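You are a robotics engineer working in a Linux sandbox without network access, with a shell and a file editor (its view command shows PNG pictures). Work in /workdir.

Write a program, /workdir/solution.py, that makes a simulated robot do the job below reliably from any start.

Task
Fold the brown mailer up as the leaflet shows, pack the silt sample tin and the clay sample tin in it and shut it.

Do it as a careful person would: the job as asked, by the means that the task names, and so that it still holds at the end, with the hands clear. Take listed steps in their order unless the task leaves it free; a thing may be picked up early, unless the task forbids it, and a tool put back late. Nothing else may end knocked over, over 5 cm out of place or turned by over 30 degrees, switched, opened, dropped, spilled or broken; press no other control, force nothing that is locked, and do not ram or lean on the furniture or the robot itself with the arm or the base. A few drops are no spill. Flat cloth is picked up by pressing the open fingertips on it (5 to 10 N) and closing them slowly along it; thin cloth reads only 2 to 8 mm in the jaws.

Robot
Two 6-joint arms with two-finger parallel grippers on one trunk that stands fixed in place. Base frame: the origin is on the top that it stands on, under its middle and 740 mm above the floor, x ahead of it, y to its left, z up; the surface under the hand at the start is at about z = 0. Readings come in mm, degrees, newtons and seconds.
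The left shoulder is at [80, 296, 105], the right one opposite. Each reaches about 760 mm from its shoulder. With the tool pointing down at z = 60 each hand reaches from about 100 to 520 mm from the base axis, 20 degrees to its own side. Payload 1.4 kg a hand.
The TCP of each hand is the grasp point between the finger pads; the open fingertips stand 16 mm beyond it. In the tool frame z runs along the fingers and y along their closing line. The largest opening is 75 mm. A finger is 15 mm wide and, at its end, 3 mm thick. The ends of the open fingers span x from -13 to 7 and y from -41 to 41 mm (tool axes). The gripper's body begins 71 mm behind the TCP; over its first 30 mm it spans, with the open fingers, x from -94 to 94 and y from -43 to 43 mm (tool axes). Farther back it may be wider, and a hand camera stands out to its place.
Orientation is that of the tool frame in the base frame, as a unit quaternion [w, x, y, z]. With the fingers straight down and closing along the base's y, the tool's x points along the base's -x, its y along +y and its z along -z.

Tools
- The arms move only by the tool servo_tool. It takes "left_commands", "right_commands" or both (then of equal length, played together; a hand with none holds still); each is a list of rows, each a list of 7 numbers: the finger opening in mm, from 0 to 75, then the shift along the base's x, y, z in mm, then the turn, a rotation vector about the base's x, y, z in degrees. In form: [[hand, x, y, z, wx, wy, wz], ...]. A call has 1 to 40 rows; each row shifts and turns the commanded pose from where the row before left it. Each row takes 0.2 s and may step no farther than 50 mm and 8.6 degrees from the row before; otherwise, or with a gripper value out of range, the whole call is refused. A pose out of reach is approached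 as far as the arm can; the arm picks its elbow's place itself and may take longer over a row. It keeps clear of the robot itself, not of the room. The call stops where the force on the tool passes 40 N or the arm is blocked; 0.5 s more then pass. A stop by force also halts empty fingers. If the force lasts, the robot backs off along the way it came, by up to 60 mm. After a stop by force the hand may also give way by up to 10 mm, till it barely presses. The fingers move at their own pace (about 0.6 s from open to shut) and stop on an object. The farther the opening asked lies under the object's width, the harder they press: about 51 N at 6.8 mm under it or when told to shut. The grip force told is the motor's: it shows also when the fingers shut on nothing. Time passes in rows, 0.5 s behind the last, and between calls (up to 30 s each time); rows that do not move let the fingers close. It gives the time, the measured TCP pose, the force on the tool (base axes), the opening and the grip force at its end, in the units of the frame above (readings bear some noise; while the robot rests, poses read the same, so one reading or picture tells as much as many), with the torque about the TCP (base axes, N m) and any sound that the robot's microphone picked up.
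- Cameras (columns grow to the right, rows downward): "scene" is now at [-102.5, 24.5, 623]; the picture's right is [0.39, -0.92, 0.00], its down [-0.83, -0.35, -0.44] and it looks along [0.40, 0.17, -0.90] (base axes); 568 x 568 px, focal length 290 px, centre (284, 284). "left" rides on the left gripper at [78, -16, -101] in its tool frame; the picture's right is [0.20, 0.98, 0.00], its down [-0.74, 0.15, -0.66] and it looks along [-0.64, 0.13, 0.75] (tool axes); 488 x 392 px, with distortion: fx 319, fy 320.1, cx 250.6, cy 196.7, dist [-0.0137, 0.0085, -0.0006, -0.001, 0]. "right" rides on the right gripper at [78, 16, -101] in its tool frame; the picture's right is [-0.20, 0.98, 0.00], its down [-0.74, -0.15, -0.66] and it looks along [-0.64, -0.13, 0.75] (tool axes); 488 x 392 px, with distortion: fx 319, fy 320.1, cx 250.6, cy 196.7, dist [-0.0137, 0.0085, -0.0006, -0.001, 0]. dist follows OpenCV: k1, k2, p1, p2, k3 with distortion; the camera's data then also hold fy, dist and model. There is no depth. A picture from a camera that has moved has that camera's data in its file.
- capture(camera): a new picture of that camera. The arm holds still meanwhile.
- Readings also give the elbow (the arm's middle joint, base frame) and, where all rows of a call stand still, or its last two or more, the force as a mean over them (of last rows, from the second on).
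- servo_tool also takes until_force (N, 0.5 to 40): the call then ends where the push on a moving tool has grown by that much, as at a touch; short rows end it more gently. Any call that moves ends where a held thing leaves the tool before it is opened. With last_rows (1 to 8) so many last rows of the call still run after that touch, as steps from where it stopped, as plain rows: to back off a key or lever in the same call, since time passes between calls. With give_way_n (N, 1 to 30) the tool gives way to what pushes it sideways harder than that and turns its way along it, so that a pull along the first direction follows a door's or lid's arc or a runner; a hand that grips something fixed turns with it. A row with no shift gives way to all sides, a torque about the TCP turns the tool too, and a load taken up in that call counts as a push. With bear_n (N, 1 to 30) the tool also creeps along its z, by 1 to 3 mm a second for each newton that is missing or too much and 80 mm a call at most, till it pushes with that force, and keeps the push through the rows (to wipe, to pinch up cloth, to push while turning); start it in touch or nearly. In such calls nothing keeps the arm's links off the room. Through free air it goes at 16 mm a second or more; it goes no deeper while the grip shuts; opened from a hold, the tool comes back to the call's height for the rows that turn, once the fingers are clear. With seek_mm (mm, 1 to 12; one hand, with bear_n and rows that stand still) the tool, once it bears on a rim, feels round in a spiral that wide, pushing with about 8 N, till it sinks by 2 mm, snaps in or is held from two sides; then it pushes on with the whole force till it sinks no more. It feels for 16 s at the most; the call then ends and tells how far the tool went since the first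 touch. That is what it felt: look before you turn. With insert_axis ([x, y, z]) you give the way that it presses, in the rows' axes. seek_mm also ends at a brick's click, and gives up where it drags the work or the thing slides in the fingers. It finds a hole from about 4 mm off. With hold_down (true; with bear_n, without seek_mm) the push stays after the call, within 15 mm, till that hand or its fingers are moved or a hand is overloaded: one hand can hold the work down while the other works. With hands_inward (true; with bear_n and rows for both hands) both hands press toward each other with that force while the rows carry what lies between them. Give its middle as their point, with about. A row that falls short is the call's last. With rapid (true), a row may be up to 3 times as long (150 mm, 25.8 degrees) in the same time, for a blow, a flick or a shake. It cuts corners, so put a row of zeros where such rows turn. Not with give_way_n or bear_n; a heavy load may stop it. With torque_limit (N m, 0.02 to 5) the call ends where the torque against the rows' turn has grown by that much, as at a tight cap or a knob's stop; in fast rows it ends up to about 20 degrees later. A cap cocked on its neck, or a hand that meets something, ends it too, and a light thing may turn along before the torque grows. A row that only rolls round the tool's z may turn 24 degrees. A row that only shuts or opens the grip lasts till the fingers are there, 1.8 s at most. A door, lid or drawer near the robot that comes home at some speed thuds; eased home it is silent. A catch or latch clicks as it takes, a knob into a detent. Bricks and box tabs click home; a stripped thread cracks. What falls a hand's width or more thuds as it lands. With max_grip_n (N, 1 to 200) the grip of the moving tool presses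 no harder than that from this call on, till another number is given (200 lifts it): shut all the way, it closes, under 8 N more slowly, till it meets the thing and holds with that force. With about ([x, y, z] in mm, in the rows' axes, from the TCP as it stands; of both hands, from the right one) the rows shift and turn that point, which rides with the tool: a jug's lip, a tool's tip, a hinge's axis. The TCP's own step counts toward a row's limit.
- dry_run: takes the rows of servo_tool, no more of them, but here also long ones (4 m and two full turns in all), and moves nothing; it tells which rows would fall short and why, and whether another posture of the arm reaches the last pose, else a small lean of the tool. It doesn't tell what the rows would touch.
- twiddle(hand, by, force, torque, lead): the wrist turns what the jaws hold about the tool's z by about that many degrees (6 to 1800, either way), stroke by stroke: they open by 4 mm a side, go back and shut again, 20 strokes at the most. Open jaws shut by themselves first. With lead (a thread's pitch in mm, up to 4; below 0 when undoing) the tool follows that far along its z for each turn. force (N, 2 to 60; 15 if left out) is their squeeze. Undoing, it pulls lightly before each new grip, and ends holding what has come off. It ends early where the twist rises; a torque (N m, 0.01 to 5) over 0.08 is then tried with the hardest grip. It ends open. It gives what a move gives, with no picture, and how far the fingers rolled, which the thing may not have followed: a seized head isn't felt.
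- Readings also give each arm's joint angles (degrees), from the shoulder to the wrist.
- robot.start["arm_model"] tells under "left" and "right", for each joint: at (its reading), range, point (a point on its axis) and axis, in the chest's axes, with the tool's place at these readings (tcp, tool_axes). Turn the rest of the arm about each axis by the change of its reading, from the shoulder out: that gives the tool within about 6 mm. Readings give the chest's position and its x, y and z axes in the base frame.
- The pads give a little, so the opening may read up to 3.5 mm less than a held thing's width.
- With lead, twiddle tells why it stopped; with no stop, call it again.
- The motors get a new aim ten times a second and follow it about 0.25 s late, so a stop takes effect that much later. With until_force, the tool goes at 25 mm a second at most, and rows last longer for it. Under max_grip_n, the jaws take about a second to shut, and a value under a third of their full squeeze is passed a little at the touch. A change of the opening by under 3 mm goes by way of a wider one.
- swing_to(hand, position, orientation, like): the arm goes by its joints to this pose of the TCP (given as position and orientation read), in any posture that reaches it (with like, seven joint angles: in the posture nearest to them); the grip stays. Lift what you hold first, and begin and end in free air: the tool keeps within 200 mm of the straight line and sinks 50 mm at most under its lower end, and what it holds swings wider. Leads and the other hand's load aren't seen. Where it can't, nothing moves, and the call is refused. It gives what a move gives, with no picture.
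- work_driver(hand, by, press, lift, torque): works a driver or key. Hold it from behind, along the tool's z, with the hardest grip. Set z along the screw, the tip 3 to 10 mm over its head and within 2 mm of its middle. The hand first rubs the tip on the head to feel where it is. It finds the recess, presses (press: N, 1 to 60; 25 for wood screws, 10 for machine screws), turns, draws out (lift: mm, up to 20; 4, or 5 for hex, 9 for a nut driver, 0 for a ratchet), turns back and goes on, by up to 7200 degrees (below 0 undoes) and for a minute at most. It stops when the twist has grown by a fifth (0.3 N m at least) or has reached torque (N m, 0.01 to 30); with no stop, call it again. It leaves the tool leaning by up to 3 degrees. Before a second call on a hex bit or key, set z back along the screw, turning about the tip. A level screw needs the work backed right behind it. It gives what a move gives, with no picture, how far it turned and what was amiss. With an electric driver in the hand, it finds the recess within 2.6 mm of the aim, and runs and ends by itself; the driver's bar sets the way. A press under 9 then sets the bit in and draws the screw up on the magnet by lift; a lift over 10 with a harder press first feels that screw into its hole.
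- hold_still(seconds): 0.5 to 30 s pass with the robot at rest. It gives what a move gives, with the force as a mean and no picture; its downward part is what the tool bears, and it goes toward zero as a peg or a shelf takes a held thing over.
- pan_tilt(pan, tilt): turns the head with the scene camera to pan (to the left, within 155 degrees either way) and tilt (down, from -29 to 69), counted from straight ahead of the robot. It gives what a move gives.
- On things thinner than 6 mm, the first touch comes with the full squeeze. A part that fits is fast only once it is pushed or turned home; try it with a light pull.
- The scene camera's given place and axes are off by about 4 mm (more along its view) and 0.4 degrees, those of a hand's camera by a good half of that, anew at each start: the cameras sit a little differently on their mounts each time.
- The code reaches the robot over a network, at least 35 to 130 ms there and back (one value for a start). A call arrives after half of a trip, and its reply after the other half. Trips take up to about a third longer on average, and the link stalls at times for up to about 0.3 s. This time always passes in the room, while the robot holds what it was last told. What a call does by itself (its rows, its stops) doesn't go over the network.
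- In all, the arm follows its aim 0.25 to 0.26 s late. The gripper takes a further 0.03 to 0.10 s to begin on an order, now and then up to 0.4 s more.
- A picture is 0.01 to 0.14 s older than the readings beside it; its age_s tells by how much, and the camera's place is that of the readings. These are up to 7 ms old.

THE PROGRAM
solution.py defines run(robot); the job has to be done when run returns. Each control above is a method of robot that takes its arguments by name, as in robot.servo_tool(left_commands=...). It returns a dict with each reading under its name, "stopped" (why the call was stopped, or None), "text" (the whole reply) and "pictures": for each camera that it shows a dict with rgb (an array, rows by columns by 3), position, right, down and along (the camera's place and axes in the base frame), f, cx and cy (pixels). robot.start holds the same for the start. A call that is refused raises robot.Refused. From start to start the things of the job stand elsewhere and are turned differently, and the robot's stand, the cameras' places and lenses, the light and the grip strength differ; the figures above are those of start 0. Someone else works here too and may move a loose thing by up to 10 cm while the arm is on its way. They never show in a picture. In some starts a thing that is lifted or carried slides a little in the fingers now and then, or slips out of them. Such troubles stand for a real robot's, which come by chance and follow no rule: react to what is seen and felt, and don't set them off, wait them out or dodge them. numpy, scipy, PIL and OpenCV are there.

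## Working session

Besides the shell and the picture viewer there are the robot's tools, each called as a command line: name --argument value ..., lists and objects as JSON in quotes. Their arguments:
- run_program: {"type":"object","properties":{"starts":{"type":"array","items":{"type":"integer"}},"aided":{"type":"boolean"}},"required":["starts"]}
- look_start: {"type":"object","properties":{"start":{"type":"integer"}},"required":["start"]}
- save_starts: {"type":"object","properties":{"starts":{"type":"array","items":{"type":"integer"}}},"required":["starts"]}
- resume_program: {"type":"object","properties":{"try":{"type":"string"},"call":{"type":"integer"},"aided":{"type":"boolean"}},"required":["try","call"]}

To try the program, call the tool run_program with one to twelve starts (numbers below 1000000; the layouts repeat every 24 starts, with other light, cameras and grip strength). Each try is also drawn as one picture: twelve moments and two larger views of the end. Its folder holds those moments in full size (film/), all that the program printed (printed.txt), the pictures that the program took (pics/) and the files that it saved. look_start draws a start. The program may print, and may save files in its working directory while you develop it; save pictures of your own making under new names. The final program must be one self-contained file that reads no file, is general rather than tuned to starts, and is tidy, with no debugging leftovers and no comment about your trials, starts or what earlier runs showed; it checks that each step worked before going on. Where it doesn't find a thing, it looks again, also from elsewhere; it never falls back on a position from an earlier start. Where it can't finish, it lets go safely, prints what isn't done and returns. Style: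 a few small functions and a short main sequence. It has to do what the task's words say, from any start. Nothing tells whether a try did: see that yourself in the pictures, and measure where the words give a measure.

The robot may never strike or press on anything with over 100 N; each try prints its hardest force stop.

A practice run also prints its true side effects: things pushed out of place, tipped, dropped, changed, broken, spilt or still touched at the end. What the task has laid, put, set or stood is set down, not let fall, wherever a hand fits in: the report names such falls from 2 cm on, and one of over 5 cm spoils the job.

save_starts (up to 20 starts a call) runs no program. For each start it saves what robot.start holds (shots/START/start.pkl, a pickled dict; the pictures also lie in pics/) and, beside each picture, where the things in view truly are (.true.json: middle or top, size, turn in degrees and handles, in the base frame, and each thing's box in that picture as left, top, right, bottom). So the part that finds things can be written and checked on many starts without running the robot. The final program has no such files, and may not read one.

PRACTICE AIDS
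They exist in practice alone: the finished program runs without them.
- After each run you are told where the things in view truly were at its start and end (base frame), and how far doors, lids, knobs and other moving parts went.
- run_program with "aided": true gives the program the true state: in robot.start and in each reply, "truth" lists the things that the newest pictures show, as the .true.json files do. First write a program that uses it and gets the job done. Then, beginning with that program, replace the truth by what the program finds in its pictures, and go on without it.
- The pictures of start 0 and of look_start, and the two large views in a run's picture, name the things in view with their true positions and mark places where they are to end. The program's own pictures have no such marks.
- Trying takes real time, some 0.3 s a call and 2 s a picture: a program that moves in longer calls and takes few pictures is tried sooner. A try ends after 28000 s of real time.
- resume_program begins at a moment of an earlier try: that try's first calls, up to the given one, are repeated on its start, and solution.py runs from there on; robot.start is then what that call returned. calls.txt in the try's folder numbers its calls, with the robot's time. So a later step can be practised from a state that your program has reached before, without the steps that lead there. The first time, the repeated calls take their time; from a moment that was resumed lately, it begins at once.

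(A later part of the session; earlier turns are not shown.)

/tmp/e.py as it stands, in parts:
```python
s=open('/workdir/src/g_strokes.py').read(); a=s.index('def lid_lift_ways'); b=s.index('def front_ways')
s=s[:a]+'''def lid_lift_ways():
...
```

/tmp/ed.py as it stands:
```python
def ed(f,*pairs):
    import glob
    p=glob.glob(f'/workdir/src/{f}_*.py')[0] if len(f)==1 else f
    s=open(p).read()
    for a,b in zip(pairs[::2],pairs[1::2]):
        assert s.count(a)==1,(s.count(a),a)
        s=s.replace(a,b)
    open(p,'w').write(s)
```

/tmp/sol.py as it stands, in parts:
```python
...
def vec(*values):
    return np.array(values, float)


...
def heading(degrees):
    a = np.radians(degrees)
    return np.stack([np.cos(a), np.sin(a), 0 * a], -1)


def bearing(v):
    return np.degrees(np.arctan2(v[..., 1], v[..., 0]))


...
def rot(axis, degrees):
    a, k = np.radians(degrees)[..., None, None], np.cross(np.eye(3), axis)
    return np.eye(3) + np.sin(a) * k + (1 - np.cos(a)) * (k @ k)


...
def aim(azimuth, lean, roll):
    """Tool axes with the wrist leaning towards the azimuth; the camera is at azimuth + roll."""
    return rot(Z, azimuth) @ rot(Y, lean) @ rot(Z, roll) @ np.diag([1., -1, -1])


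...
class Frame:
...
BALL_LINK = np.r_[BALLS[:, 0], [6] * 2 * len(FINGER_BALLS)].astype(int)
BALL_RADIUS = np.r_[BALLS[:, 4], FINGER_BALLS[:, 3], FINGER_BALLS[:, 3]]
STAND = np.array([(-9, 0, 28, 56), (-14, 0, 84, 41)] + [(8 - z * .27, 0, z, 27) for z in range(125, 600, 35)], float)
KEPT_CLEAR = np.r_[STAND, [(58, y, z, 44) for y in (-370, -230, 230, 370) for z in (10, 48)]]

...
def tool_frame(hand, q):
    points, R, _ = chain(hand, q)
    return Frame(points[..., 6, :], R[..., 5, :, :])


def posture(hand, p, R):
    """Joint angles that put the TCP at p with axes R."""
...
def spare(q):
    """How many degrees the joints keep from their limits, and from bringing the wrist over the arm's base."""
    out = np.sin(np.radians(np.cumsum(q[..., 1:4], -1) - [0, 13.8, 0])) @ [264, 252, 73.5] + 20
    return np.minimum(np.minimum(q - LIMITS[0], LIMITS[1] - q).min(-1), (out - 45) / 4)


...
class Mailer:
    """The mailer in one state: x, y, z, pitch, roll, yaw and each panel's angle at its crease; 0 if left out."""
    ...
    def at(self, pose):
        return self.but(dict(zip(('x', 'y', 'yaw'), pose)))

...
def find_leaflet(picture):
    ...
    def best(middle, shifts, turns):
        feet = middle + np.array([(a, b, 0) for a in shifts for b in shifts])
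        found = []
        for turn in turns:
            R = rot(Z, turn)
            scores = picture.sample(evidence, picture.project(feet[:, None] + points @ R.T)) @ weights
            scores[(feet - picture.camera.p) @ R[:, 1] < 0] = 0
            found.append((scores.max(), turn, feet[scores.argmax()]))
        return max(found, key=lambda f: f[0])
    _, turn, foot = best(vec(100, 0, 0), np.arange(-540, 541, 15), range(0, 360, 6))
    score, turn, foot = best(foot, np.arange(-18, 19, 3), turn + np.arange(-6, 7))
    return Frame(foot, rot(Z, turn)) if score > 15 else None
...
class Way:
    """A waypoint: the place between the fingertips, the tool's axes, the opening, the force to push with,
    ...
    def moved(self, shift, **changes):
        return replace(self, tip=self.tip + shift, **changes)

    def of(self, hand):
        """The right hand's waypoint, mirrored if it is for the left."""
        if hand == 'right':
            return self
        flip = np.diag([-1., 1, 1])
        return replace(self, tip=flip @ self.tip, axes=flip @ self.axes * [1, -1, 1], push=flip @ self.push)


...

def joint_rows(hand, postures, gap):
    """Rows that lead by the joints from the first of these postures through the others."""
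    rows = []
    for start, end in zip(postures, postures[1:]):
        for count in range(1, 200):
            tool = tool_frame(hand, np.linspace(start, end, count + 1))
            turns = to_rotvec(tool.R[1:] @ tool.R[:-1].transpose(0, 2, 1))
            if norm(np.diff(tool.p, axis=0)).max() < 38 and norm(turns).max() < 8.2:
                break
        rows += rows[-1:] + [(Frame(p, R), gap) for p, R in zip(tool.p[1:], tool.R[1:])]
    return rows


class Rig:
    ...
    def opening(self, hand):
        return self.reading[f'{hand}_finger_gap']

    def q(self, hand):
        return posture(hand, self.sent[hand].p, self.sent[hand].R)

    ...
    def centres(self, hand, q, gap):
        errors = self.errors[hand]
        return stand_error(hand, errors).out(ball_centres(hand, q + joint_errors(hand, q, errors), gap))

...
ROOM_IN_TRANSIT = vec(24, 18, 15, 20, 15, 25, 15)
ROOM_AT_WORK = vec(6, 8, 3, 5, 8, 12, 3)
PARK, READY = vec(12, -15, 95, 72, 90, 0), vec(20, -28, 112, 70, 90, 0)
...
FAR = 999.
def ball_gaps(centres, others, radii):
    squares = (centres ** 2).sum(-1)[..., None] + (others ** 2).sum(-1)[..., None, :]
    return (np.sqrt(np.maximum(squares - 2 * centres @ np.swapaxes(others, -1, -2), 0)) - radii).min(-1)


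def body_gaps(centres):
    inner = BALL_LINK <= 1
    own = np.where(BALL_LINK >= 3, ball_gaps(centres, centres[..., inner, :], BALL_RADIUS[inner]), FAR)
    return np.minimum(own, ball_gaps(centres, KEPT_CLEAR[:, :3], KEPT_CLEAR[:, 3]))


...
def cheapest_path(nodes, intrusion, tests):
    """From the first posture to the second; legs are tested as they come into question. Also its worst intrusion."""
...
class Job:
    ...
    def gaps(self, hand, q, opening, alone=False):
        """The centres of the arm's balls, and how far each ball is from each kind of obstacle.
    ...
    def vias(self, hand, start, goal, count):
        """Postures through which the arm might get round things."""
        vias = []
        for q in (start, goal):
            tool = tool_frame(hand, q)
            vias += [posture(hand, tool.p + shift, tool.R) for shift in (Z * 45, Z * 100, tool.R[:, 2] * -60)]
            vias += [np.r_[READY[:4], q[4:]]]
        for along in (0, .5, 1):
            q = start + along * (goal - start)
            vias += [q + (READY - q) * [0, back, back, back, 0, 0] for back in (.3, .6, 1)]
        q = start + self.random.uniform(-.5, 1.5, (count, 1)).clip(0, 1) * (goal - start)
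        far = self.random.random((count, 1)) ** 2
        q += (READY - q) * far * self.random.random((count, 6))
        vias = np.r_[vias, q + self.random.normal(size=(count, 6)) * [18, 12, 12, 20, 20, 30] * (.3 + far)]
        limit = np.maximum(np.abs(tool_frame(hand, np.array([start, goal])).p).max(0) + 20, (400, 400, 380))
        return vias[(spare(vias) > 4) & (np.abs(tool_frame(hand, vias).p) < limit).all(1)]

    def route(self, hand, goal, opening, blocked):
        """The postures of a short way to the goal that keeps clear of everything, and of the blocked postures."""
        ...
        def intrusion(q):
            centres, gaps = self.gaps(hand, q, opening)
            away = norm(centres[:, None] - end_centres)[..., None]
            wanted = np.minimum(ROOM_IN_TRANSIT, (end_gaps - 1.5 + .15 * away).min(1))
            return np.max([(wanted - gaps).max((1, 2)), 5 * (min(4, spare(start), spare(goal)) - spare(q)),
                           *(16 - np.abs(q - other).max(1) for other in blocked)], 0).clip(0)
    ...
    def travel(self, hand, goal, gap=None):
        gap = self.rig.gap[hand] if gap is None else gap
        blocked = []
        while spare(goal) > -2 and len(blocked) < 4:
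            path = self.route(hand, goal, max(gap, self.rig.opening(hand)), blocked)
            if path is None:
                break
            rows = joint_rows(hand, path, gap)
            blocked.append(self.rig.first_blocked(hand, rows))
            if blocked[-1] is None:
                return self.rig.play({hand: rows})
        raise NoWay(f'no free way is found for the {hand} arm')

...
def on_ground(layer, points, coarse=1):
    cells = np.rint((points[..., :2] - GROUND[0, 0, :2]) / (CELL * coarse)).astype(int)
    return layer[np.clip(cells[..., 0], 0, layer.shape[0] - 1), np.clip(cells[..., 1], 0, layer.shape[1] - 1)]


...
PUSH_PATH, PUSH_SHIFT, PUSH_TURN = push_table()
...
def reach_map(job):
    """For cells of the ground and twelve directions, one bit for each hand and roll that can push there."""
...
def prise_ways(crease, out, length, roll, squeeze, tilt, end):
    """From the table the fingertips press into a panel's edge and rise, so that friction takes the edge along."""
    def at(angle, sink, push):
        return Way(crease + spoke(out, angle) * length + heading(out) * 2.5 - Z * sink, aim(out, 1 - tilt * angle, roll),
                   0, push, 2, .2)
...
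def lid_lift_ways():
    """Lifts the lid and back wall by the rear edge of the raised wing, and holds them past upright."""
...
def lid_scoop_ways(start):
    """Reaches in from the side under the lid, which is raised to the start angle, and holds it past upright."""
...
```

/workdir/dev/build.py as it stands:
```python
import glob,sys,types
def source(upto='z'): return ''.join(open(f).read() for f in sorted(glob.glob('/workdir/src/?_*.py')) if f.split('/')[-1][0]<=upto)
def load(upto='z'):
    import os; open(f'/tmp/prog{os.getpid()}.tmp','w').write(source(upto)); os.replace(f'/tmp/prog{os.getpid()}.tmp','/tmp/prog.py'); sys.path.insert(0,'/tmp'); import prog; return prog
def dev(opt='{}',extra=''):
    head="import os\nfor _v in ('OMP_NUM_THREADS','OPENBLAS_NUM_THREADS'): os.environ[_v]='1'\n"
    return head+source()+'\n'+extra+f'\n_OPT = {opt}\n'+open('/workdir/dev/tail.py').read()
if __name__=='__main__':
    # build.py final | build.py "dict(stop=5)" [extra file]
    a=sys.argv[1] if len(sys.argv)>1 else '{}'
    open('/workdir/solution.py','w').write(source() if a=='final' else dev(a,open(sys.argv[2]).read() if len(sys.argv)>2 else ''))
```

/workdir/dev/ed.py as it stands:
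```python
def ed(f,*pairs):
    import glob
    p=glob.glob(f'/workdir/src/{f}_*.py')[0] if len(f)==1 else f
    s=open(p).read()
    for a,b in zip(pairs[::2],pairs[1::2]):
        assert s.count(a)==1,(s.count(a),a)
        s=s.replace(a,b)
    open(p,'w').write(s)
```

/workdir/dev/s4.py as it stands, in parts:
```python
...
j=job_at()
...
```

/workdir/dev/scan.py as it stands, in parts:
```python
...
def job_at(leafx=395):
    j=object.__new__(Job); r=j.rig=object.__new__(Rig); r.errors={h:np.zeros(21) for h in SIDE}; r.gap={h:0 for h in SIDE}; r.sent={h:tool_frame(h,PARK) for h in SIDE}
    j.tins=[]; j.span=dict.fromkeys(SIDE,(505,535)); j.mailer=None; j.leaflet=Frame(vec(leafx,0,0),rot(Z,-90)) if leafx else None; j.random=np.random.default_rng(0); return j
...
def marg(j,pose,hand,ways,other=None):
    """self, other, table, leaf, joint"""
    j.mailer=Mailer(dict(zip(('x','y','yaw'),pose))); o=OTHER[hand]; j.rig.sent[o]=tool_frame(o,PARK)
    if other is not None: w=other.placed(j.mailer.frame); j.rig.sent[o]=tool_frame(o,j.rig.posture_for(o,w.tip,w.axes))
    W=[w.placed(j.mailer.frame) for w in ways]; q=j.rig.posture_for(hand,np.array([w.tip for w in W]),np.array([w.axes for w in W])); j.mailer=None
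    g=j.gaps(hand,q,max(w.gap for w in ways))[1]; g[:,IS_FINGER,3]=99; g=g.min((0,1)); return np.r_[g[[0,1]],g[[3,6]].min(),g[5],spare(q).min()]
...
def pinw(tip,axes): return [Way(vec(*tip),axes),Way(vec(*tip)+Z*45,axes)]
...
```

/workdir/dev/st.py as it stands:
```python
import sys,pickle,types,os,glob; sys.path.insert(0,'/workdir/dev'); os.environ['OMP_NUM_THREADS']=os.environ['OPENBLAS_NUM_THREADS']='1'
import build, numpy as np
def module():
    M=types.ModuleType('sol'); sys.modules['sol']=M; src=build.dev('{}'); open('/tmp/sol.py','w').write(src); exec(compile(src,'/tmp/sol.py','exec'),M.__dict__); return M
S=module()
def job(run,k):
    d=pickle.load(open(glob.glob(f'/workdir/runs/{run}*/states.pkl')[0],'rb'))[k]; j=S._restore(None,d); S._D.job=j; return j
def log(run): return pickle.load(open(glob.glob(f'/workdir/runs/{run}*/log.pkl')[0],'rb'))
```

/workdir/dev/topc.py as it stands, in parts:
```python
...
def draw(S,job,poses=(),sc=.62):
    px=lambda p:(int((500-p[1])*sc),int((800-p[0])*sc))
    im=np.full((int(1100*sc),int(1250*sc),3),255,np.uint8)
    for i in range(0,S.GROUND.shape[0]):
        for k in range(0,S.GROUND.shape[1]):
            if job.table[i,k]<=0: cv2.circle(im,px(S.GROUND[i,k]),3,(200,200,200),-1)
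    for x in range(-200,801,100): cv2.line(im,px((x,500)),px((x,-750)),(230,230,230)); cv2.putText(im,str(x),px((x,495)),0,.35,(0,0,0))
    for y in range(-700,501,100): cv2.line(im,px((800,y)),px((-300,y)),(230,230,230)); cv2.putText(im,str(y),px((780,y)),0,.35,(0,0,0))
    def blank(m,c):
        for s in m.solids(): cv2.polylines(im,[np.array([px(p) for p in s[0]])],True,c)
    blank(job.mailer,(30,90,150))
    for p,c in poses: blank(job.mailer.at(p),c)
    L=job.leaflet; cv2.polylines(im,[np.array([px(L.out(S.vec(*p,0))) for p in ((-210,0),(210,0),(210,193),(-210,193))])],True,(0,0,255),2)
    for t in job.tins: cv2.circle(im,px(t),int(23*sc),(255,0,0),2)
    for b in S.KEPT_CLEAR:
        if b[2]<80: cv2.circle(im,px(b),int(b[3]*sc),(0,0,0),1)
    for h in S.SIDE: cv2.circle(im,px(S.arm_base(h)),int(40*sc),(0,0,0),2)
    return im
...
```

```bash
cd /workdir/runs; grep -h "hardest" 08[37]_*/trace.txt | cut -c1-200 | uniq -f3 | head; grep -c hardest 08[37]_*/trace.txt | grep -v ":0"; sed -n 94,103p 087_start91/calls.txt | cut -c1-250; cd ../dev; python3 - <<'E'
from st import *
L={e['n']:e for e in log('087_start91')}
for n in range(94,104):
    e=L[n]; s=e['state']; print(n,e['name'],e['where'][:30],e['stopped'],s['right_position'],s['right_joint angles'],s['right_wrist_force'],s['right_elbow'])
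E
```

```text
378    ! stroke<play_stroke<fold_ears<persist ['the right upper arm leant on something, up to 67 N', 'hardest press of base, trunk or arm so far: 64 N', 'stopped in row 11 (right hand): the arm was bl
379    ! let_go<withdraw<persist ['hardest press of base, trunk or arm so far: 64 N']
380    ! let_go<withdraw<persist ['the right upper arm leant on something, up to 56 N', 'hardest press of base, trunk or arm so far: 64 N', 'stopped in row 7 (right hand): the arm was blocked (upper a
382    ! travel<park<withdraw<persist ['the right upper arm leant on something, up to 40 N', 'hardest press of base, trunk or arm so far: 64 N']
383    ! realign<park<withdraw<persist ['the right upper arm leant on something, up to 10 N', 'hardest press of base, trunk or arm so far: 64 N']
385    ! travel<park<withdraw<persist ['the right upper arm leant on something, up to 7 N', 'hardest press of base, trunk or arm so far: 64 N']
386    ! realign<park<withdraw<persist ['hardest press of base, trunk or arm so far: 64 N']
397    ! stroke<play_stroke<fold_ears<persist ['the right upper arm leant on something, up to 11 N', 'hardest press of base, trunk or arm so far: 64 N']
398    ! stroke<play_stroke<fold_ears<persist ['hardest press of base, trunk or arm so far: 64 N']
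399    ! stroke<play_stroke<fold_ears<persist ['the right upper arm leant on something, up to 42 N', 'hardest press of base, trunk or arm so far: 64 N', 'stopped in row 10 (right hand): the arm was bl
083_start55/trace.txt:44
087_start85/trace.txt:93
087_start91/trace.txt:219
94 122.2 s capture
95 131.6 s dry_run
96 138.0 s servo_tool
97 138.1 s capture
98 138.4 s capture
99 139.7 s dry_run
100 146.9 s servo_tool
101 147.1 s capture
102 147.5 s capture
103 148.2 s dry_run
94 capture picture<picture<search_tins<cl None [312.0, -246.9, 231.2] [12.0, -14.5, 0.0, 94.0, 72.6, 90.2, 0.3] [0.0, 0.4, -0.6] [15.1, -310.0, 361.1]
95 dry_run first_blocked<travel<reach<pic None [312.0, -246.9, 231.2] [12.0, -14.5, 0.0, 94.0, 72.6, 90.2, 0.3] [0.0, 0.4, -0.6] [15.1, -310.0, 361.1]
96 servo_tool travel<reach<pick_up<move_asid None [9.5, -137.6, 88.4] [127.3, 3.5, 0.0, 117.9, 79.3, 102.0, -33.1] [-1.6, 0.4, 0.7] [38.1, -271.0, 369.1]
97 capture picture<picture<pick_up<move_a None [9.5, -137.6, 88.4] [127.3, 3.5, 0.0, 117.9, 79.3, 102.0, -33.1] [-1.6, 0.4, 0.7] [38.1, -271.0, 369.1]
98 capture picture<picture<search_tins<pi None [9.5, -137.6, 88.4] [127.3, 3.5, 0.0, 117.9, 79.3, 102.0, -33.1] [-1.6, 0.4, 0.7] [38.1, -271.0, 369.1]
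99 dry_run first_blocked<travel<search_ti None [9.5, -137.6, 88.4] [127.3, 3.5, 0.0, 117.9, 79.3, 102.0, -33.1] [-1.6, 0.4, 0.7] [38.1, -271.0, 369.1]
100 servo_tool travel<search_tins<pick_up<mov None [-25.2, -142.1, 125.7] [84.7, -22.7, 0.0, 128.6, 78.2, 69.4, 82.7] [-0.6, 1.0, 1.1] [52.0, -382.1, 349.0]
101 capture picture<picture<search_tins<pi None [-25.2, -142.1, 125.7] [84.7, -22.7, 0.0, 128.6, 78.2, 69.4, 82.7] [-0.6, 1.0, 1.1] [52.0, -382.1, 349.0]
102 capture picture<picture<search_tins<cl None [-25.2, -142.1, 125.7] [84.7, -22.7, 0.0, 128.6, 78.2, 69.4, 82.7] [-0.6, 1.0, 1.1] [52.0, -382.1, 349.0]
103 dry_run first_blocked<travel<reach<pic None [-25.2, -142.1, 125.7] [84.7, -22.7, 0.0, 128.6, 78.2, 69.4, 82.7] [-0.6, 1.0, 1.1] [52.0, -382.1, 349.0]
```

View /workdir/runs/087_start91/film.png

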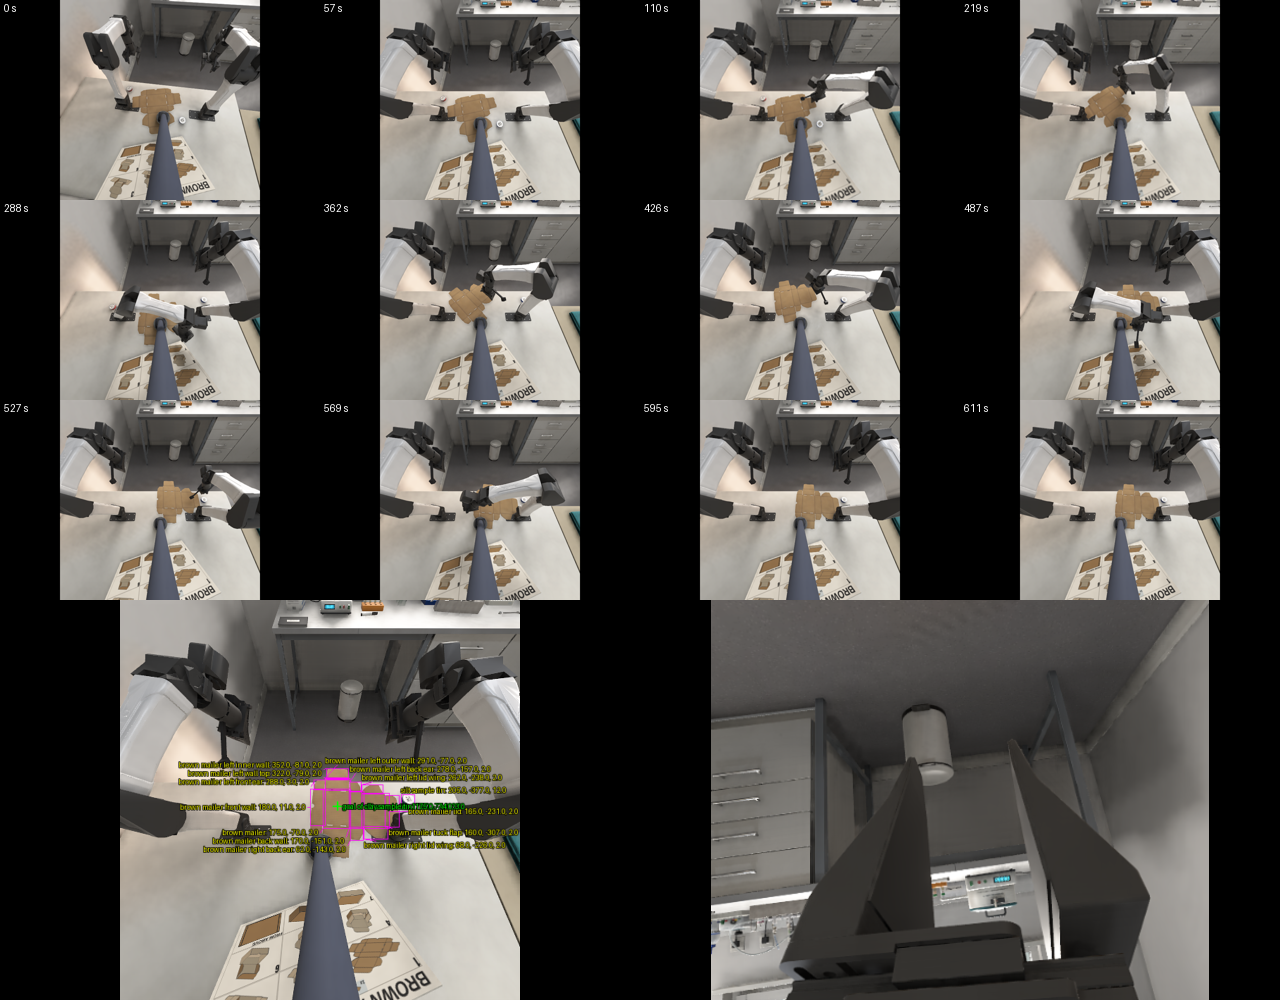

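```bash
cd /workdir/dev; ls ../runs/087_start91 ; python3 - <<'E'
from st import *
L={e['n']:e for e in log('087_start91')}; j=job('087_start91',2); j.tins=[S.vec(-74,-150,0),S.vec(217,324,0)]
a,b=(S.posture('right',*L[n]['sent']['right']) for n in (99,100)); print(a,b,j.leaflet.p,j.rig.errors['right'])
Q=np.linspace(a,b,9); c,g=j.gaps('right',Q,75); print(g.min(1)); print(g[...,0].argmin(1), g[...,5].argmin(1))
j.rig.sent['right']=S.Frame(*L[99]['sent']['right'])
for k in range(6):
    p=j.route('right',b,75,[]); print(p[1:-1], len(S.joint_rows('right',p,75)))
print(L[99]['state']['clock'],L[100]['state']['clock'])
E
python3 view.py 087_start91 -p 97 98 101
```

```text
calls.txt
film
film.png
log.pkl
pics
printed.txt
solution.py
states.pkl
trace.txt
[127.2   3.  118.4  79.1 101.5 -33.5] [ 85.2 -22.6 128.6  77.9  69.3  83.7] [-176.   48.    0.] [  0.1   0.4  -1.   -4.1  -1.3   2.3   0.2   0.    0.4   0.3 -11.9  -5.8  -3.2  -0.1  -0.7   1.4   1.3   0.8  -0.1   0.1   0. ]
[[ 14.3 313.6  55.9  57.3  40.9  34.8 180.2]
 [ -7.  293.4  68.5  58.   41.9  54.4 170. ]
 [-29.5 278.1  84.4  60.7  39.3  65.  157.7]
 [-34.5 267.9  96.8  65.5  37.7  72.2 144.1]
 [-28.  263.  106.9  71.3  39.9  67.3 129.6]
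 [ -5.7 263.5 105.9  77.3  47.6  69.3 114.6]
 [ 20.3 268.9 104.5  85.4  60.7  81.2  99.6]
 [ 41.7 274.7 105.3  95.6  72.4  99.1  85. ]
 [ 42.3 277.7 109.1 107.7  78.3 103.6  71.2]]
[12 14 14 14 14 14 14  2  2] [18 18 46 40 39 39 39 39 31]Traceback (most recent call last):
  File "<stdin>", line 7, in <module>
TypeError: 'NoneType' object is not subscriptable
```

View /tmp/m.png

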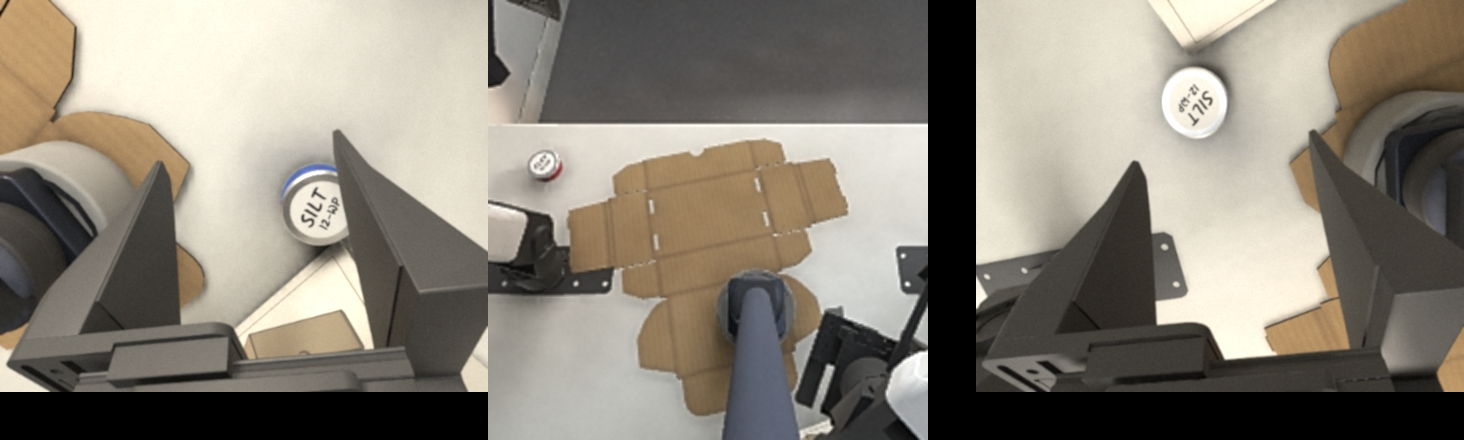

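```bash
cd /workdir/dev; grep "no route" ../runs/08[37]_*/trace.txt | cut -c9-220; python3 - <<'E'
from st import *
L={e['n']:e for e in log('087_start91')}; j=job('087_start91',2); j.tins=[S.vec(217,324,0)]
a,b=(S.posture('right',*L[n]['sent']['right']) for n in (99,100))
for via in ([127,-28,112,70,101,-33],[127,-10,115,75,101,-33],[127,-10,125,85,101,-33],[120,3,100,88,101,-33],[127,3,118,79,70,-33],[127,3,118,79,101,30]):
    for Q in (np.linspace(a,via,7),np.linspace(via,b,9)):
        c,g=j.gaps('right',Q,75); print(via,g.min((0,1)),g[...,0].min(0).argmin(),g[...,0].min(1),S.spare(Q).min().round())
f=S.cheapest_path
def cp(n,i,t):
    r=f(n,i,t); print(len(n),r[0],r[1][1:-1]); return r
S.cheapest_path=cp
j.rig.sent['right']=S.Frame(*L[99]['sent']['right'])
for k in range(3): j.route('right',b,75,[])
E
```

```text
083_start63/trace.txt:506   no route left [ 12. -15.  95.  72.  90.  -0.] goal [73.  20.6 84.5 70.2 89.7  8.8] travel<reach<approach<take_hold<lock_side<persist
087_start72/trace.txt:189   no route right [ 33.6  10.  104.1  58.2  43.8 109. ] goal [143.8   3.  136.5  78.8 150.  -32.5] travel<learn_errors<persist
087_start79/trace.txt:480   no route left [ 12. -15.  95.  72.  90.  -0.] goal [71.7 20.8 84.3 73.3 89.  12.9] travel<reach<approach<take_hold<roll_side_in<lock_
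087_start79/trace.txt:481   no route left [ 12. -15.  95.  72.  90.  -0.] goal [71.8 20.9 84.1 73.4 89.  12.6] travel<reach<approach<take_hold<roll_side_in<lock_
[127, -28, 112, 70, 101, -33] [  9.7 310.8  55.9  57.3 444.   34.8  68.8] 14 [14.3 15.7 11.3  9.7 15.4 29.6 36.6] 9.0
[127, -28, 112, 70, 101, -33] [ 23.1 277.7 109.1 105.2 420.9  90.1  63.1] 14 [36.6 37.5 29.9 23.1 24.6 30.4 41.8 42.4 42.3] 10.0
[127, -10, 115, 75, 101, -33] [  7.2 308.5  55.9  57.3 443.4  34.8 132.6] 14 [14.3 17.5 16.8 12.4 10.4  9.3  7.2] 9.0
[127, -10, 115, 75, 101, -33] [-18.4 272.6  97.5  88.5 420.9  60.5  71.2] 14 [  7.2 -10.7 -17.8 -18.4 -10.3   7.8  29.7  42.   42.3] 10.0
[127, -10, 125, 85, 101, -33] [ 10.5 313.6  55.9  57.3 444.3  34.8 132.2] 39 [14.3 18.6 20.2 17.9 14.5 12.1 10.5] 3.0
[127, -10, 125, 85, 101, -33] [ -2.8 277.7  98.4  75.8 420.9  64.3  71.2] 14 [10.5 12.   1.1 -2.8 -0.1 12.1 30.  42.  42.3] 3.0
[120, 3, 100, 88, 101, -33] [-34.8 251.8  55.9  57.3 420.9  34.8 180.2] 14 [ 14.3   7.3  -0.5  -8.3 -15.  -23.  -34.8] 0.0
[120, 3, 100, 88, 101, -33] [-57.  239.7 109.1 102.9 418.9  84.8  71.2] 14 [-34.8 -57.  -51.3 -39.4 -17.5   6.6  30.5  41.7  42.3] 0.0
[127, 3, 118, 79, 70, -33] [ 13.1 311.7  50.7  37.  444.3   3.8 180.2] 12 [14.3 14.1 13.9 13.7 13.5 13.3 13.1] 9.0
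[127, 3, 118, 79, 70, -33] [-35.3 262.3  88.1  37.3 414.1   3.8  71.2] 14 [ 13.1  -8.6 -31.  -35.3 -28.2  -5.6  20.5  41.7  42.3] 9.0
[127, 3, 118, 79, 101, 30] [ 13.1 311.7  55.9  38.  444.3  26.6 180.2] 12 [14.3 14.1 13.9 13.7 13.5 13.3 13.1] 9.0
[127, 3, 118, 79, 101, 30] [-35.3 262.3  87.   38.  414.1  26.6  71.2] 14 [ 13.1  -8.6 -31.  -35.3 -28.2  -5.6  20.5  41.7  42.3] 9.0
19 14.566600388197628 [[127.2 -28.  112.   70.  101.5 -33.5]
 [106.2 -28.  112.   70.   85.4  25.1]]
46 14.566600388197628 [[127.2 -28.  112.   70.  101.5 -33.5]
 [106.2 -28.  112.   70.   85.4  25.1]]
75 14.566600388197628 [[127.2 -28.  112.   70.  101.5 -33.5]
 [106.2 -28.  112.   70.   85.4  25.1]]
20 14.566600388197628 [[127.2 -28.  112.   70.  101.5 -33.5]
 [106.2 -28.  112.   70.   85.4  25.1]]
42 0.0 [[133.   -2.3 116.4  79.2 105.7 -22.3]
 [127.2 -28.  112.   70.  101.5 -33.5]
 [106.2 -28.  112.   70.   85.4  25.1]]
20 9.052591452094205 [[129.    2.5 120.6  78.1 100.4 -34.5]
 [127.2 -28.  112.   70.  101.5 -33.5]
 [106.2 -28.  112.   70.   85.4  25.1]]
36 14.566600388197628 [[127.2 -28.  112.   70.  101.5 -33.5]
 [106.2 -28.  112.   70.   85.4  25.1]]
80 2.969435095670107 [[132.9 -10.5 121.2  75.8  93.3  -7.6]
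 [127.2 -28.  112.   70.  101.5 -33.5]
 [106.2 -28.  112.   70.   85.4  25.1]]
```

```bash
cd /workdir/dev; python3 - <<'E'
from st import *
L={e['n']:e for e in log('087_start79')}; j=job('087_start79',12); j.mailer=S.Mailer(L[480]['mailer']); print(j.mailer.state)
b=S.vec(71.7,20.8,84.3,73.3,89.,12.9); a=j.rig.q('left')
f=S.cheapest_path
def cp(n,i,t):
    r=f(n,i,t); print(len(n),r[0],r[1][1:-1]); return r
S.cheapest_path=cp
j.route('left',b,56,[])
c,g=j.gaps('left',np.linspace(a,b,12),56); print(g.min(1),g[...,0].argmin(1),g[...,2].argmin(1))
E
sed -n '/== 12/,/TROUBLE/p' ../runs/087_start79/trace.txt | cut -c1-200
```

```text
{'x': np.float64(218.56853392805937), 'y': np.float64(-3.7610855261579643), 'yaw': np.float64(-60.778530109713614), 'back': np.float64(93.83114939740628), 'right wing': -3, 'front': 91, 'left front ear': 90, 'right front ear': 90, 'left back ear': 92, 'right back ear': 92, 'right wall': 52, 'right rim': 55, 'right lining': 63}
41 6.019825028637815 [[ 34.1 -28.1 100.8  72.1  70.3  49.7]
 [ 69.5  14.5  78.5  70.   85.3  25.6]]
79 0.0 [[39.1  9.4 56.1 76.3 46.1 10.7]
 [74.  18.9 83.3 73.8 88.6  5.5]]
[[ 43.9 388.8 146.4 113.  167.3 185.2  82.9]
 [ 43.9 359.9 123.7 113.7 168.5 177.3  99.3]
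 [ 43.5 329.6  99.8 114.2 170.1 172.2 119.3]
 [ 42.8 297.9  75.1 114.5 172.  169.8 142.4]
 [ 41.8 264.3  50.2 114.7 174.2 165.8 169. ]
 [ 40.5 227.3  25.2 114.7 176.7 166.  196.6]
 [ 38.9 191.   -2.2 114.6 179.3 170.1 226.4]
 [ 37.  157.2 -10.1 114.2 182.1 177.5 239.3]
 [ 35.  129.2 -12.  113.7 185.  188.2 247.4]
 [ 32.8 100.9 -17.  107.6 187.9 202.  252.1]
 [ 30.5  81.5  14.1  94.  190.8 218.6 256.1]
 [ 28.1  68.   30.5  80.1 193.6 237.8 260.3]] [2 2 2 2 2 2 2 2 2 2 2 2] [45 45 45 45 45 45 45 46 25 20 38 31]
480 == 12 locking the left side
480   no route left [ 12. -15.  95.  72.  90.  -0.] goal [71.7 20.8 84.3 73.3 89.  12.9] travel<reach<approach<take_hold<roll_side_in<lock_
480 TROUBLE NoWay('no free way is found for the left arm') ['lock_side:1873', 'roll_side_in:1846', 'take_hold:1772', 'approach:976', 'reach:935', 'travel:932'] front=91 back=90 lfea=93 lbea=93 rfea=90
```

```bash
cd /workdir/dev; python3 - <<'E'
from ed import ed
ed('e','''    inner = BALL_LINK <= 1
    own = np.where(BALL_LINK >= 3, ball_gaps(centres, centres[..., inner, :], BALL_RADIUS[inner]), FAR)
    return np.minimum(own, ball_gaps(centres, KEPT_CLEAR[:, :3], KEPT_CLEAR[:, 3]))
''','''    inner = BALL_LINK <= 1
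    near = np.minimum(ball_gaps(centres, centres[..., inner, :], BALL_RADIUS[inner]), ball_gaps(centres, PLATES, 44))
    return np.minimum(np.where(BALL_LINK >= 3, near, FAR), ball_gaps(centres, STAND[:, :3], STAND[:, 3]))
''','''            return np.max([(wanted - gaps).max((1, 2)), 5 *''','''            return np.max([((wanted - gaps) * HARDNESS).max((1, 2)), 5 *''',
'''ROOM_AT_WORK =''','''HARDNESS = vec(2, 2, 1, 1, 1, 1, 2)
ROOM_AT_WORK =''',
'''        found = []
        for count in (50, 120, 250):
            vias = self.vias(hand, start, goal, count)
            found.append(cheapest_path(np.r_[[start, goal], vias[intrusion(vias) < 3]], intrusion, 3 * count))
            if found[-1][0] < 3:
                break
        worst, path = min(found, key=lambda f: f[0])
        return path if worst < 12 else None
''','''        worst, path = FAR, np.array([start, goal])
        for count in (40, 80, 160, 240, 320):
            near = self.random.choice(path, count // 2) + self.random.normal(0, 6, (count // 2, 6))
            vias = np.r_[path[1:-1], near, self.vias(hand, start, goal, count)]
            found = cheapest_path(np.r_[[start, goal], vias[intrusion(vias) < 3]], intrusion, 3 * count)
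            worst, path = min((worst, path), found, key=lambda f: f[0])
            if worst < 3:
                break
        return path if worst < 12 else None
''','''            vias += [posture(hand, tool.p + shift, tool.R) for shift in (Z * 45, Z * 100, tool.R[:, 2] * -60)]
''','''            shifts = (Z * 45, Z * 100, tool.R[:, 2] * -60, *heading(np.arange(0, 360, 60)) * 90 + Z * 30)
            vias += [posture(hand, tool.p + shift, tool.R) for shift in shifts]
''','''        blocked = []
        while spare(goal) > -2 and len(blocked) < 4:
            path = self.route(hand, goal, max(gap, self.rig.opening(hand)), blocked)
            if path is None:
                break
            rows = joint_rows(hand, path, gap)
''','''        opening, blocked = max(gap, self.rig.opening(hand)), []
        while spare(goal) > -2 and len(blocked) < 4:
            path = self.route(hand, goal, opening, blocked)
            if path is None:
                break
            rows = joint_rows(hand, path, gap, lambda q: self.gaps(hand, q, opening)[1][..., HARDNESS > 1].min((1, 2)) < 26)
''')
ed('d','''def joint_rows(hand, postures, gap):
    """Rows that lead by the joints from the first of these postures through the others."""''','''def joint_rows(hand, postures, gap, is_tight):
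    """Rows that lead by the joints from the first of these postures through the others, at half speed where it is tight."""''',
'''        rows += rows[-1:] + [(Frame(p, R), gap) for p, R in zip(tool.p[1:], tool.R[1:])]
''','''        q = np.linspace(start, end, 2 * count + 1)[1:]
        tool = tool_frame(hand, q[is_tight(q) | (np.arange(len(q)) % 2 == 1)])
        rows += rows[-1:] + [(Frame(p, R), gap) for p, R in zip(tool.p, tool.R)]
''')
ed('a','''KEPT_CLEAR = np.r_[STAND, [(58, y, z, 44) for y in (-370, -230, 230, 370) for z in (10, 48)]]''','''PLATES = np.array([(58, y, z) for y in (-370, -230, 230, 370) for z in (10, 48)], float)''')
ed('/workdir/dev/topc.py','S.KEPT_CLEAR','S.STAND')
E
python3 - <<'E'
from st import *
import time
L={e['n']:e for e in log('087_start91')}; j=job('087_start91',2); j.tins=[S.vec(217,324,0)]
a,b=(S.posture('right',*L[n]['sent']['right']) for n in (99,100)); j.rig.sent['right']=S.Frame(*L[99]['sent']['right'])
def rep(j,h,b,gap):
    out=[]
    for k in range(10):
        t=time.time(); p=j.route(h,b,gap,[])
        out.append(None if p is None else (len(p),min(j.gaps(h,np.linspace(u,v,20),gap)[1][...,0].min() for u,v in zip(p,p[1:])).round().item(),round(time.time()-t,1)))
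    print(out)
rep(j,'right',b,75)
L={e['n']:e for e in log('087_start79')}; j=job('087_start79',12); j.mailer=S.Mailer(L[480]['mailer'])
rep(j,'left',S.vec(71.7,20.8,84.3,73.3,89.,12.9),56)
j=job('087_start73',4); bits=S.reach_map(j); 
for pose in ((95,5,-94),(102,-16,-88),(80,21,-95),(85,-20,-105),(110,20,-85),(120,0,-90)):
    j.mailer=j.mailer.at(pose); o={}
    R=S.rot(S.Z,pose[2]); paths=S.PUSH_PATH[:,[0,4,7]]@R.T+[*pose[:2],0]
    shared=np.bitwise_and.reduce(S.on_ground(bits,paths,3),axis=1); d=np.rint(S.bearing(paths[:,2]-paths[:,0])/30).astype(int)[...,None]+[-1,0,1]
    able=np.take_along_axis(shared,d%12,1).any(1); tb=(S.on_ground(j.table,paths)>20).all(1)
    print(pose,' '.join(f"{S.PUSH_PATH[k*24,0,0]:.0f},{S.PUSH_PATH[k*24,0,1]:.0f}:{able[k*24:k*24+24].reshape(3,8).any(0).sum()}{'' if tb[k*24] else 'T'}" for k in range(21)))
E
```

```text
[(5, 14.0, 0.3), (4, 14.0, 0.8), (3, 14.0, 0.2), (4, 14.0, 2.3), (5, 14.0, 0.2), (5, 14.0, 0.3), (5, 14.0, 0.3), (5, 14.0, 0.4), (5, 14.0, 1.2), (3, 14.0, 0.7)]
[(3, 92.0, 3.1), (3, 92.0, 7.1), (3, 92.0, 1.0), (3, 92.0, 1.3), (4, 92.0, 1.5), (4, 92.0, 9.4), (3, 92.0, 3.8), (3, 92.0, 5.6), (3, 92.0, 2.4), (3, 92.0, 4.3)]
(95, 5, -94) 215,-24:0 215,-0:0 215,24:0 178,62:0 178,-62:0 160,-63:5 133,169:8 30,275:8T 30,-122:0 68,-122:0 -215,-24:0 -215,0:0 -215,24:0 -178,62:0 -178,-62:0 -160,-63:0 -133,169:8 -30,275:8T -30,-122:0 -68,-122:0 -0,275:8T
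(102, -16, -88) 215,-24:0 215,-0:0 215,24:0 178,62:0 178,-62:0 160,-63:0 133,169:8 30,275:8T 30,-122:0 68,-122:8 -215,-24:0 -215,0:0 -215,24:0 -178,62:1 -178,-62:6 -160,-63:8 -133,169:8 -30,275:8T -30,-122:0 -68,-122:0 -0,275:8T
(80, 21, -95) 215,-24:0 215,-0:0 215,24:0 178,62:2 178,-62:0 160,-63:8 133,169:8 30,275:8T 30,-122:0 68,-122:0 -215,-24:0 -215,0:0 -215,24:0 -178,62:0 -178,-62:0 -160,-63:0 -133,169:8 -30,275:8T -30,-122:2 -68,-122:8 -0,275:8T
(85, -20, -105) 215,-24:0 215,-0:0 215,24:0 178,62:0 178,-62:0 160,-63:0 133,169:8 30,275:8T 30,-122:0 68,-122:0 -215,-24:0 -215,0:8 -215,24:8 -178,62:7 -178,-62:8 -160,-63:8 -133,169:8 -30,275:8T -30,-122:0 -68,-122:0 -0,275:8T
(110, 20, -85) 215,-24:0 215,-0:8 215,24:8 178,62:7 178,-62:0 160,-63:8 133,169:8T 30,275:8T 30,-122:0 68,-122:0 -215,-24:0 -215,0:0 -215,24:0 -178,62:0 -178,-62:0 -160,-63:0 -133,169:8 -30,275:8T -30,-122:0 -68,-122:0 -0,275:8T
(120, 0, -90) 215,-24:0 215,-0:0 215,24:8 178,62:3 178,-62:0 160,-63:0 133,169:8T 30,275:8T 30,-122:0 68,-122:8 -215,-24:0 -215,0:0 -215,24:0 -178,62:0 -178,-62:0 -160,-63:0 -133,169:8 -30,275:8T -30,-122:0 -68,-122:0 -0,275:8T
```

```bash
cd /workdir/dev; cat > s15.py <<'E'
from scan import *
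j=job_at(397)
p1=pinw((-48,150,3),aim(180,19,-60)); p2=pinw((-48,12,3),aim(230,23,-35))
pr=prise_ways(vec(77,168,0),0,43,-90,10,.35,50); pr+=[pr[0].moved(Z*45)]; ll=lid_lift_ways(); sc=lid_scoop_ways(14)
push=Way(vec(74,29,7),aim(20,27,0),56); sl=[push,push.moved(Y*-11),push.moved((0,-11,40))]
def sc_(pose):
    M=np.array([marg(j,pose,'left',p1),marg(j,pose,'right',pr,p1[0]),marg(j,pose,'left',p2),marg(j,pose,'right',ll,p2[0]),marg(j,pose,'right',sc,p2[0]),marg(j,pose,'right',sl,push.of('left')),marg(j,pose,'left',[w.of('left') for w in sl],push)])
    e=(M-[4,6,2,8,3])*[1,1,1,1,3]; k=np.unravel_index(e.argmin(),e.shape); return f"{e.min():3.0f}{'PpQlsrL'[k[0]]}{'sotlj'[k[1]]}"
for yaw in (-106,-100,-94,-88,-82):
    print('yaw',yaw,'y',list(range(-35,50,10)))
    for x in (75,85,95,105,115,125): print(f'{x:4d}',*[sc_((x,y,yaw)) for y in range(-35,50,10)])
E
python3 s15.py
```

```text
yaw -106 y [-35, -25, -15, -5, 5, 15, 25, 35, 45]
  75 -33rs -36rs -35rs -31rs -26rs -18rs -11rs -17Qs -23Qs
  85 -30rs -32rs -32rs -28rs -23rs -16rs  -8rs -15Qs -21Qs
  95 -25rs -27rs -26rs -23rs -18rs -12rs  -5Qs -12Qs -17Qs
 105 -19rs -20rs -19rs -17rs -12rs  -7rs  -1Qs  -7Qs -12Qs
 115 -14rs -12rs -11rs  -9rs  -5rs  -0rs   0po  -1Pj  -6Pj
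 125  -7rs  -3rs  -3rs  -1rs   2ll   2Pj  -2Pj  -6Pj -10Pj
yaw -100 y [-35, -25, -15, -5, 5, 15, 25, 35, 45]
  75 -24rs -26rs -25rs -22rs -17rs -11rs  -6Qs -13Qs -19Qs
  85 -18rs -18rs -18rs -15rs -11rs  -6rs  -8Qs -15Qs -21Qs
  95 -13rs -10rs -10rs  -8rs  -4rs   0Qs  -8Qs -15Qs -21Qs
 105  -6rs  -1rs  -1rs   1rs   2ll   2Qs  -6Qs -13Qs -19Qs
 115 -10ll -10ll  -9ll  -8ll  -7ll  -6ll  -5ll  -9Qs -15Qs
 125 -19ll -19ll -18ll -17ll -16ll -16ll -15ll -14ll -13ll
yaw -94 y [-35, -25, -15, -5, 5, 15, 25, 35, 45]
  75 -10rs  -9rs  -8rs  -6rs  -2rs   3rs   2Qs  -4Qs -10Qs
  85  -3rs  -0rs   1rs   3rs   5ll   6ll  -1Qs  -9Qs -15Qs
  95  -8ll  -7ll  -6ll  -5ll  -5ll  -4ll  -4Qs -11Qs -18Qs
 105 -17ll -16ll -16ll -15ll -14ll -13ll -12ll -12Qs -19Qs
 115 -26ll -25ll -25ll -24ll -23ll -22ll -21ll -21ll -20ll
 125 -35ll -35ll -34ll -33ll -32ll -32ll -31ll -30ll -29ll
yaw -88 y [-35, -25, -15, -5, 5, 15, 25, 35, 45]
  75 -10Qs  -6Qs  -3Qs  -2Qs   1Ls  -2Ls  -3Ls  -4Ls -10Ls
  85 -12ll -11ll -10ll  -9ll  -8ll  -7ll  -6ll  -5ll  -5ll
  95 -21ll -20ll -19ll -18ll -18ll -17ll -16ll -15ll -14ll
 105 -30ll -29ll -29ll -28ll -27ll -26ll -25ll -24ll -24ll
 115 -39ll -39ll -38ll -37ll -36ll -36ll -35ll -34ll -33ll
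 125 -49ll -48ll -47ll -46ll -46ll -45ll -44ll -43ll -42ll
yaw -82 y [-35, -25, -15, -5, 5, 15, 25, 35, 45]
  75 -16Qs -13Qs -11ll -13Ls -17Ls -20Ls -20Ls -19Ls -27Ls
  85 -22ll -21ll -20ll -19ll -18ll -17ll -17ll -16ll -21Ls
  95 -31ll -30ll -29ll -29ll -28ll -27ll -26ll -25ll -24ll
 105 -40ll -40ll -39ll -38ll -37ll -36ll -35ll -35ll -34ll
 115 -50ll -49ll -48ll -47ll -47ll -46ll -45ll -44ll -43ll
 125 -59ll -58ll -57ll -57ll -56ll -55ll -54ll -54ll -53ll
```

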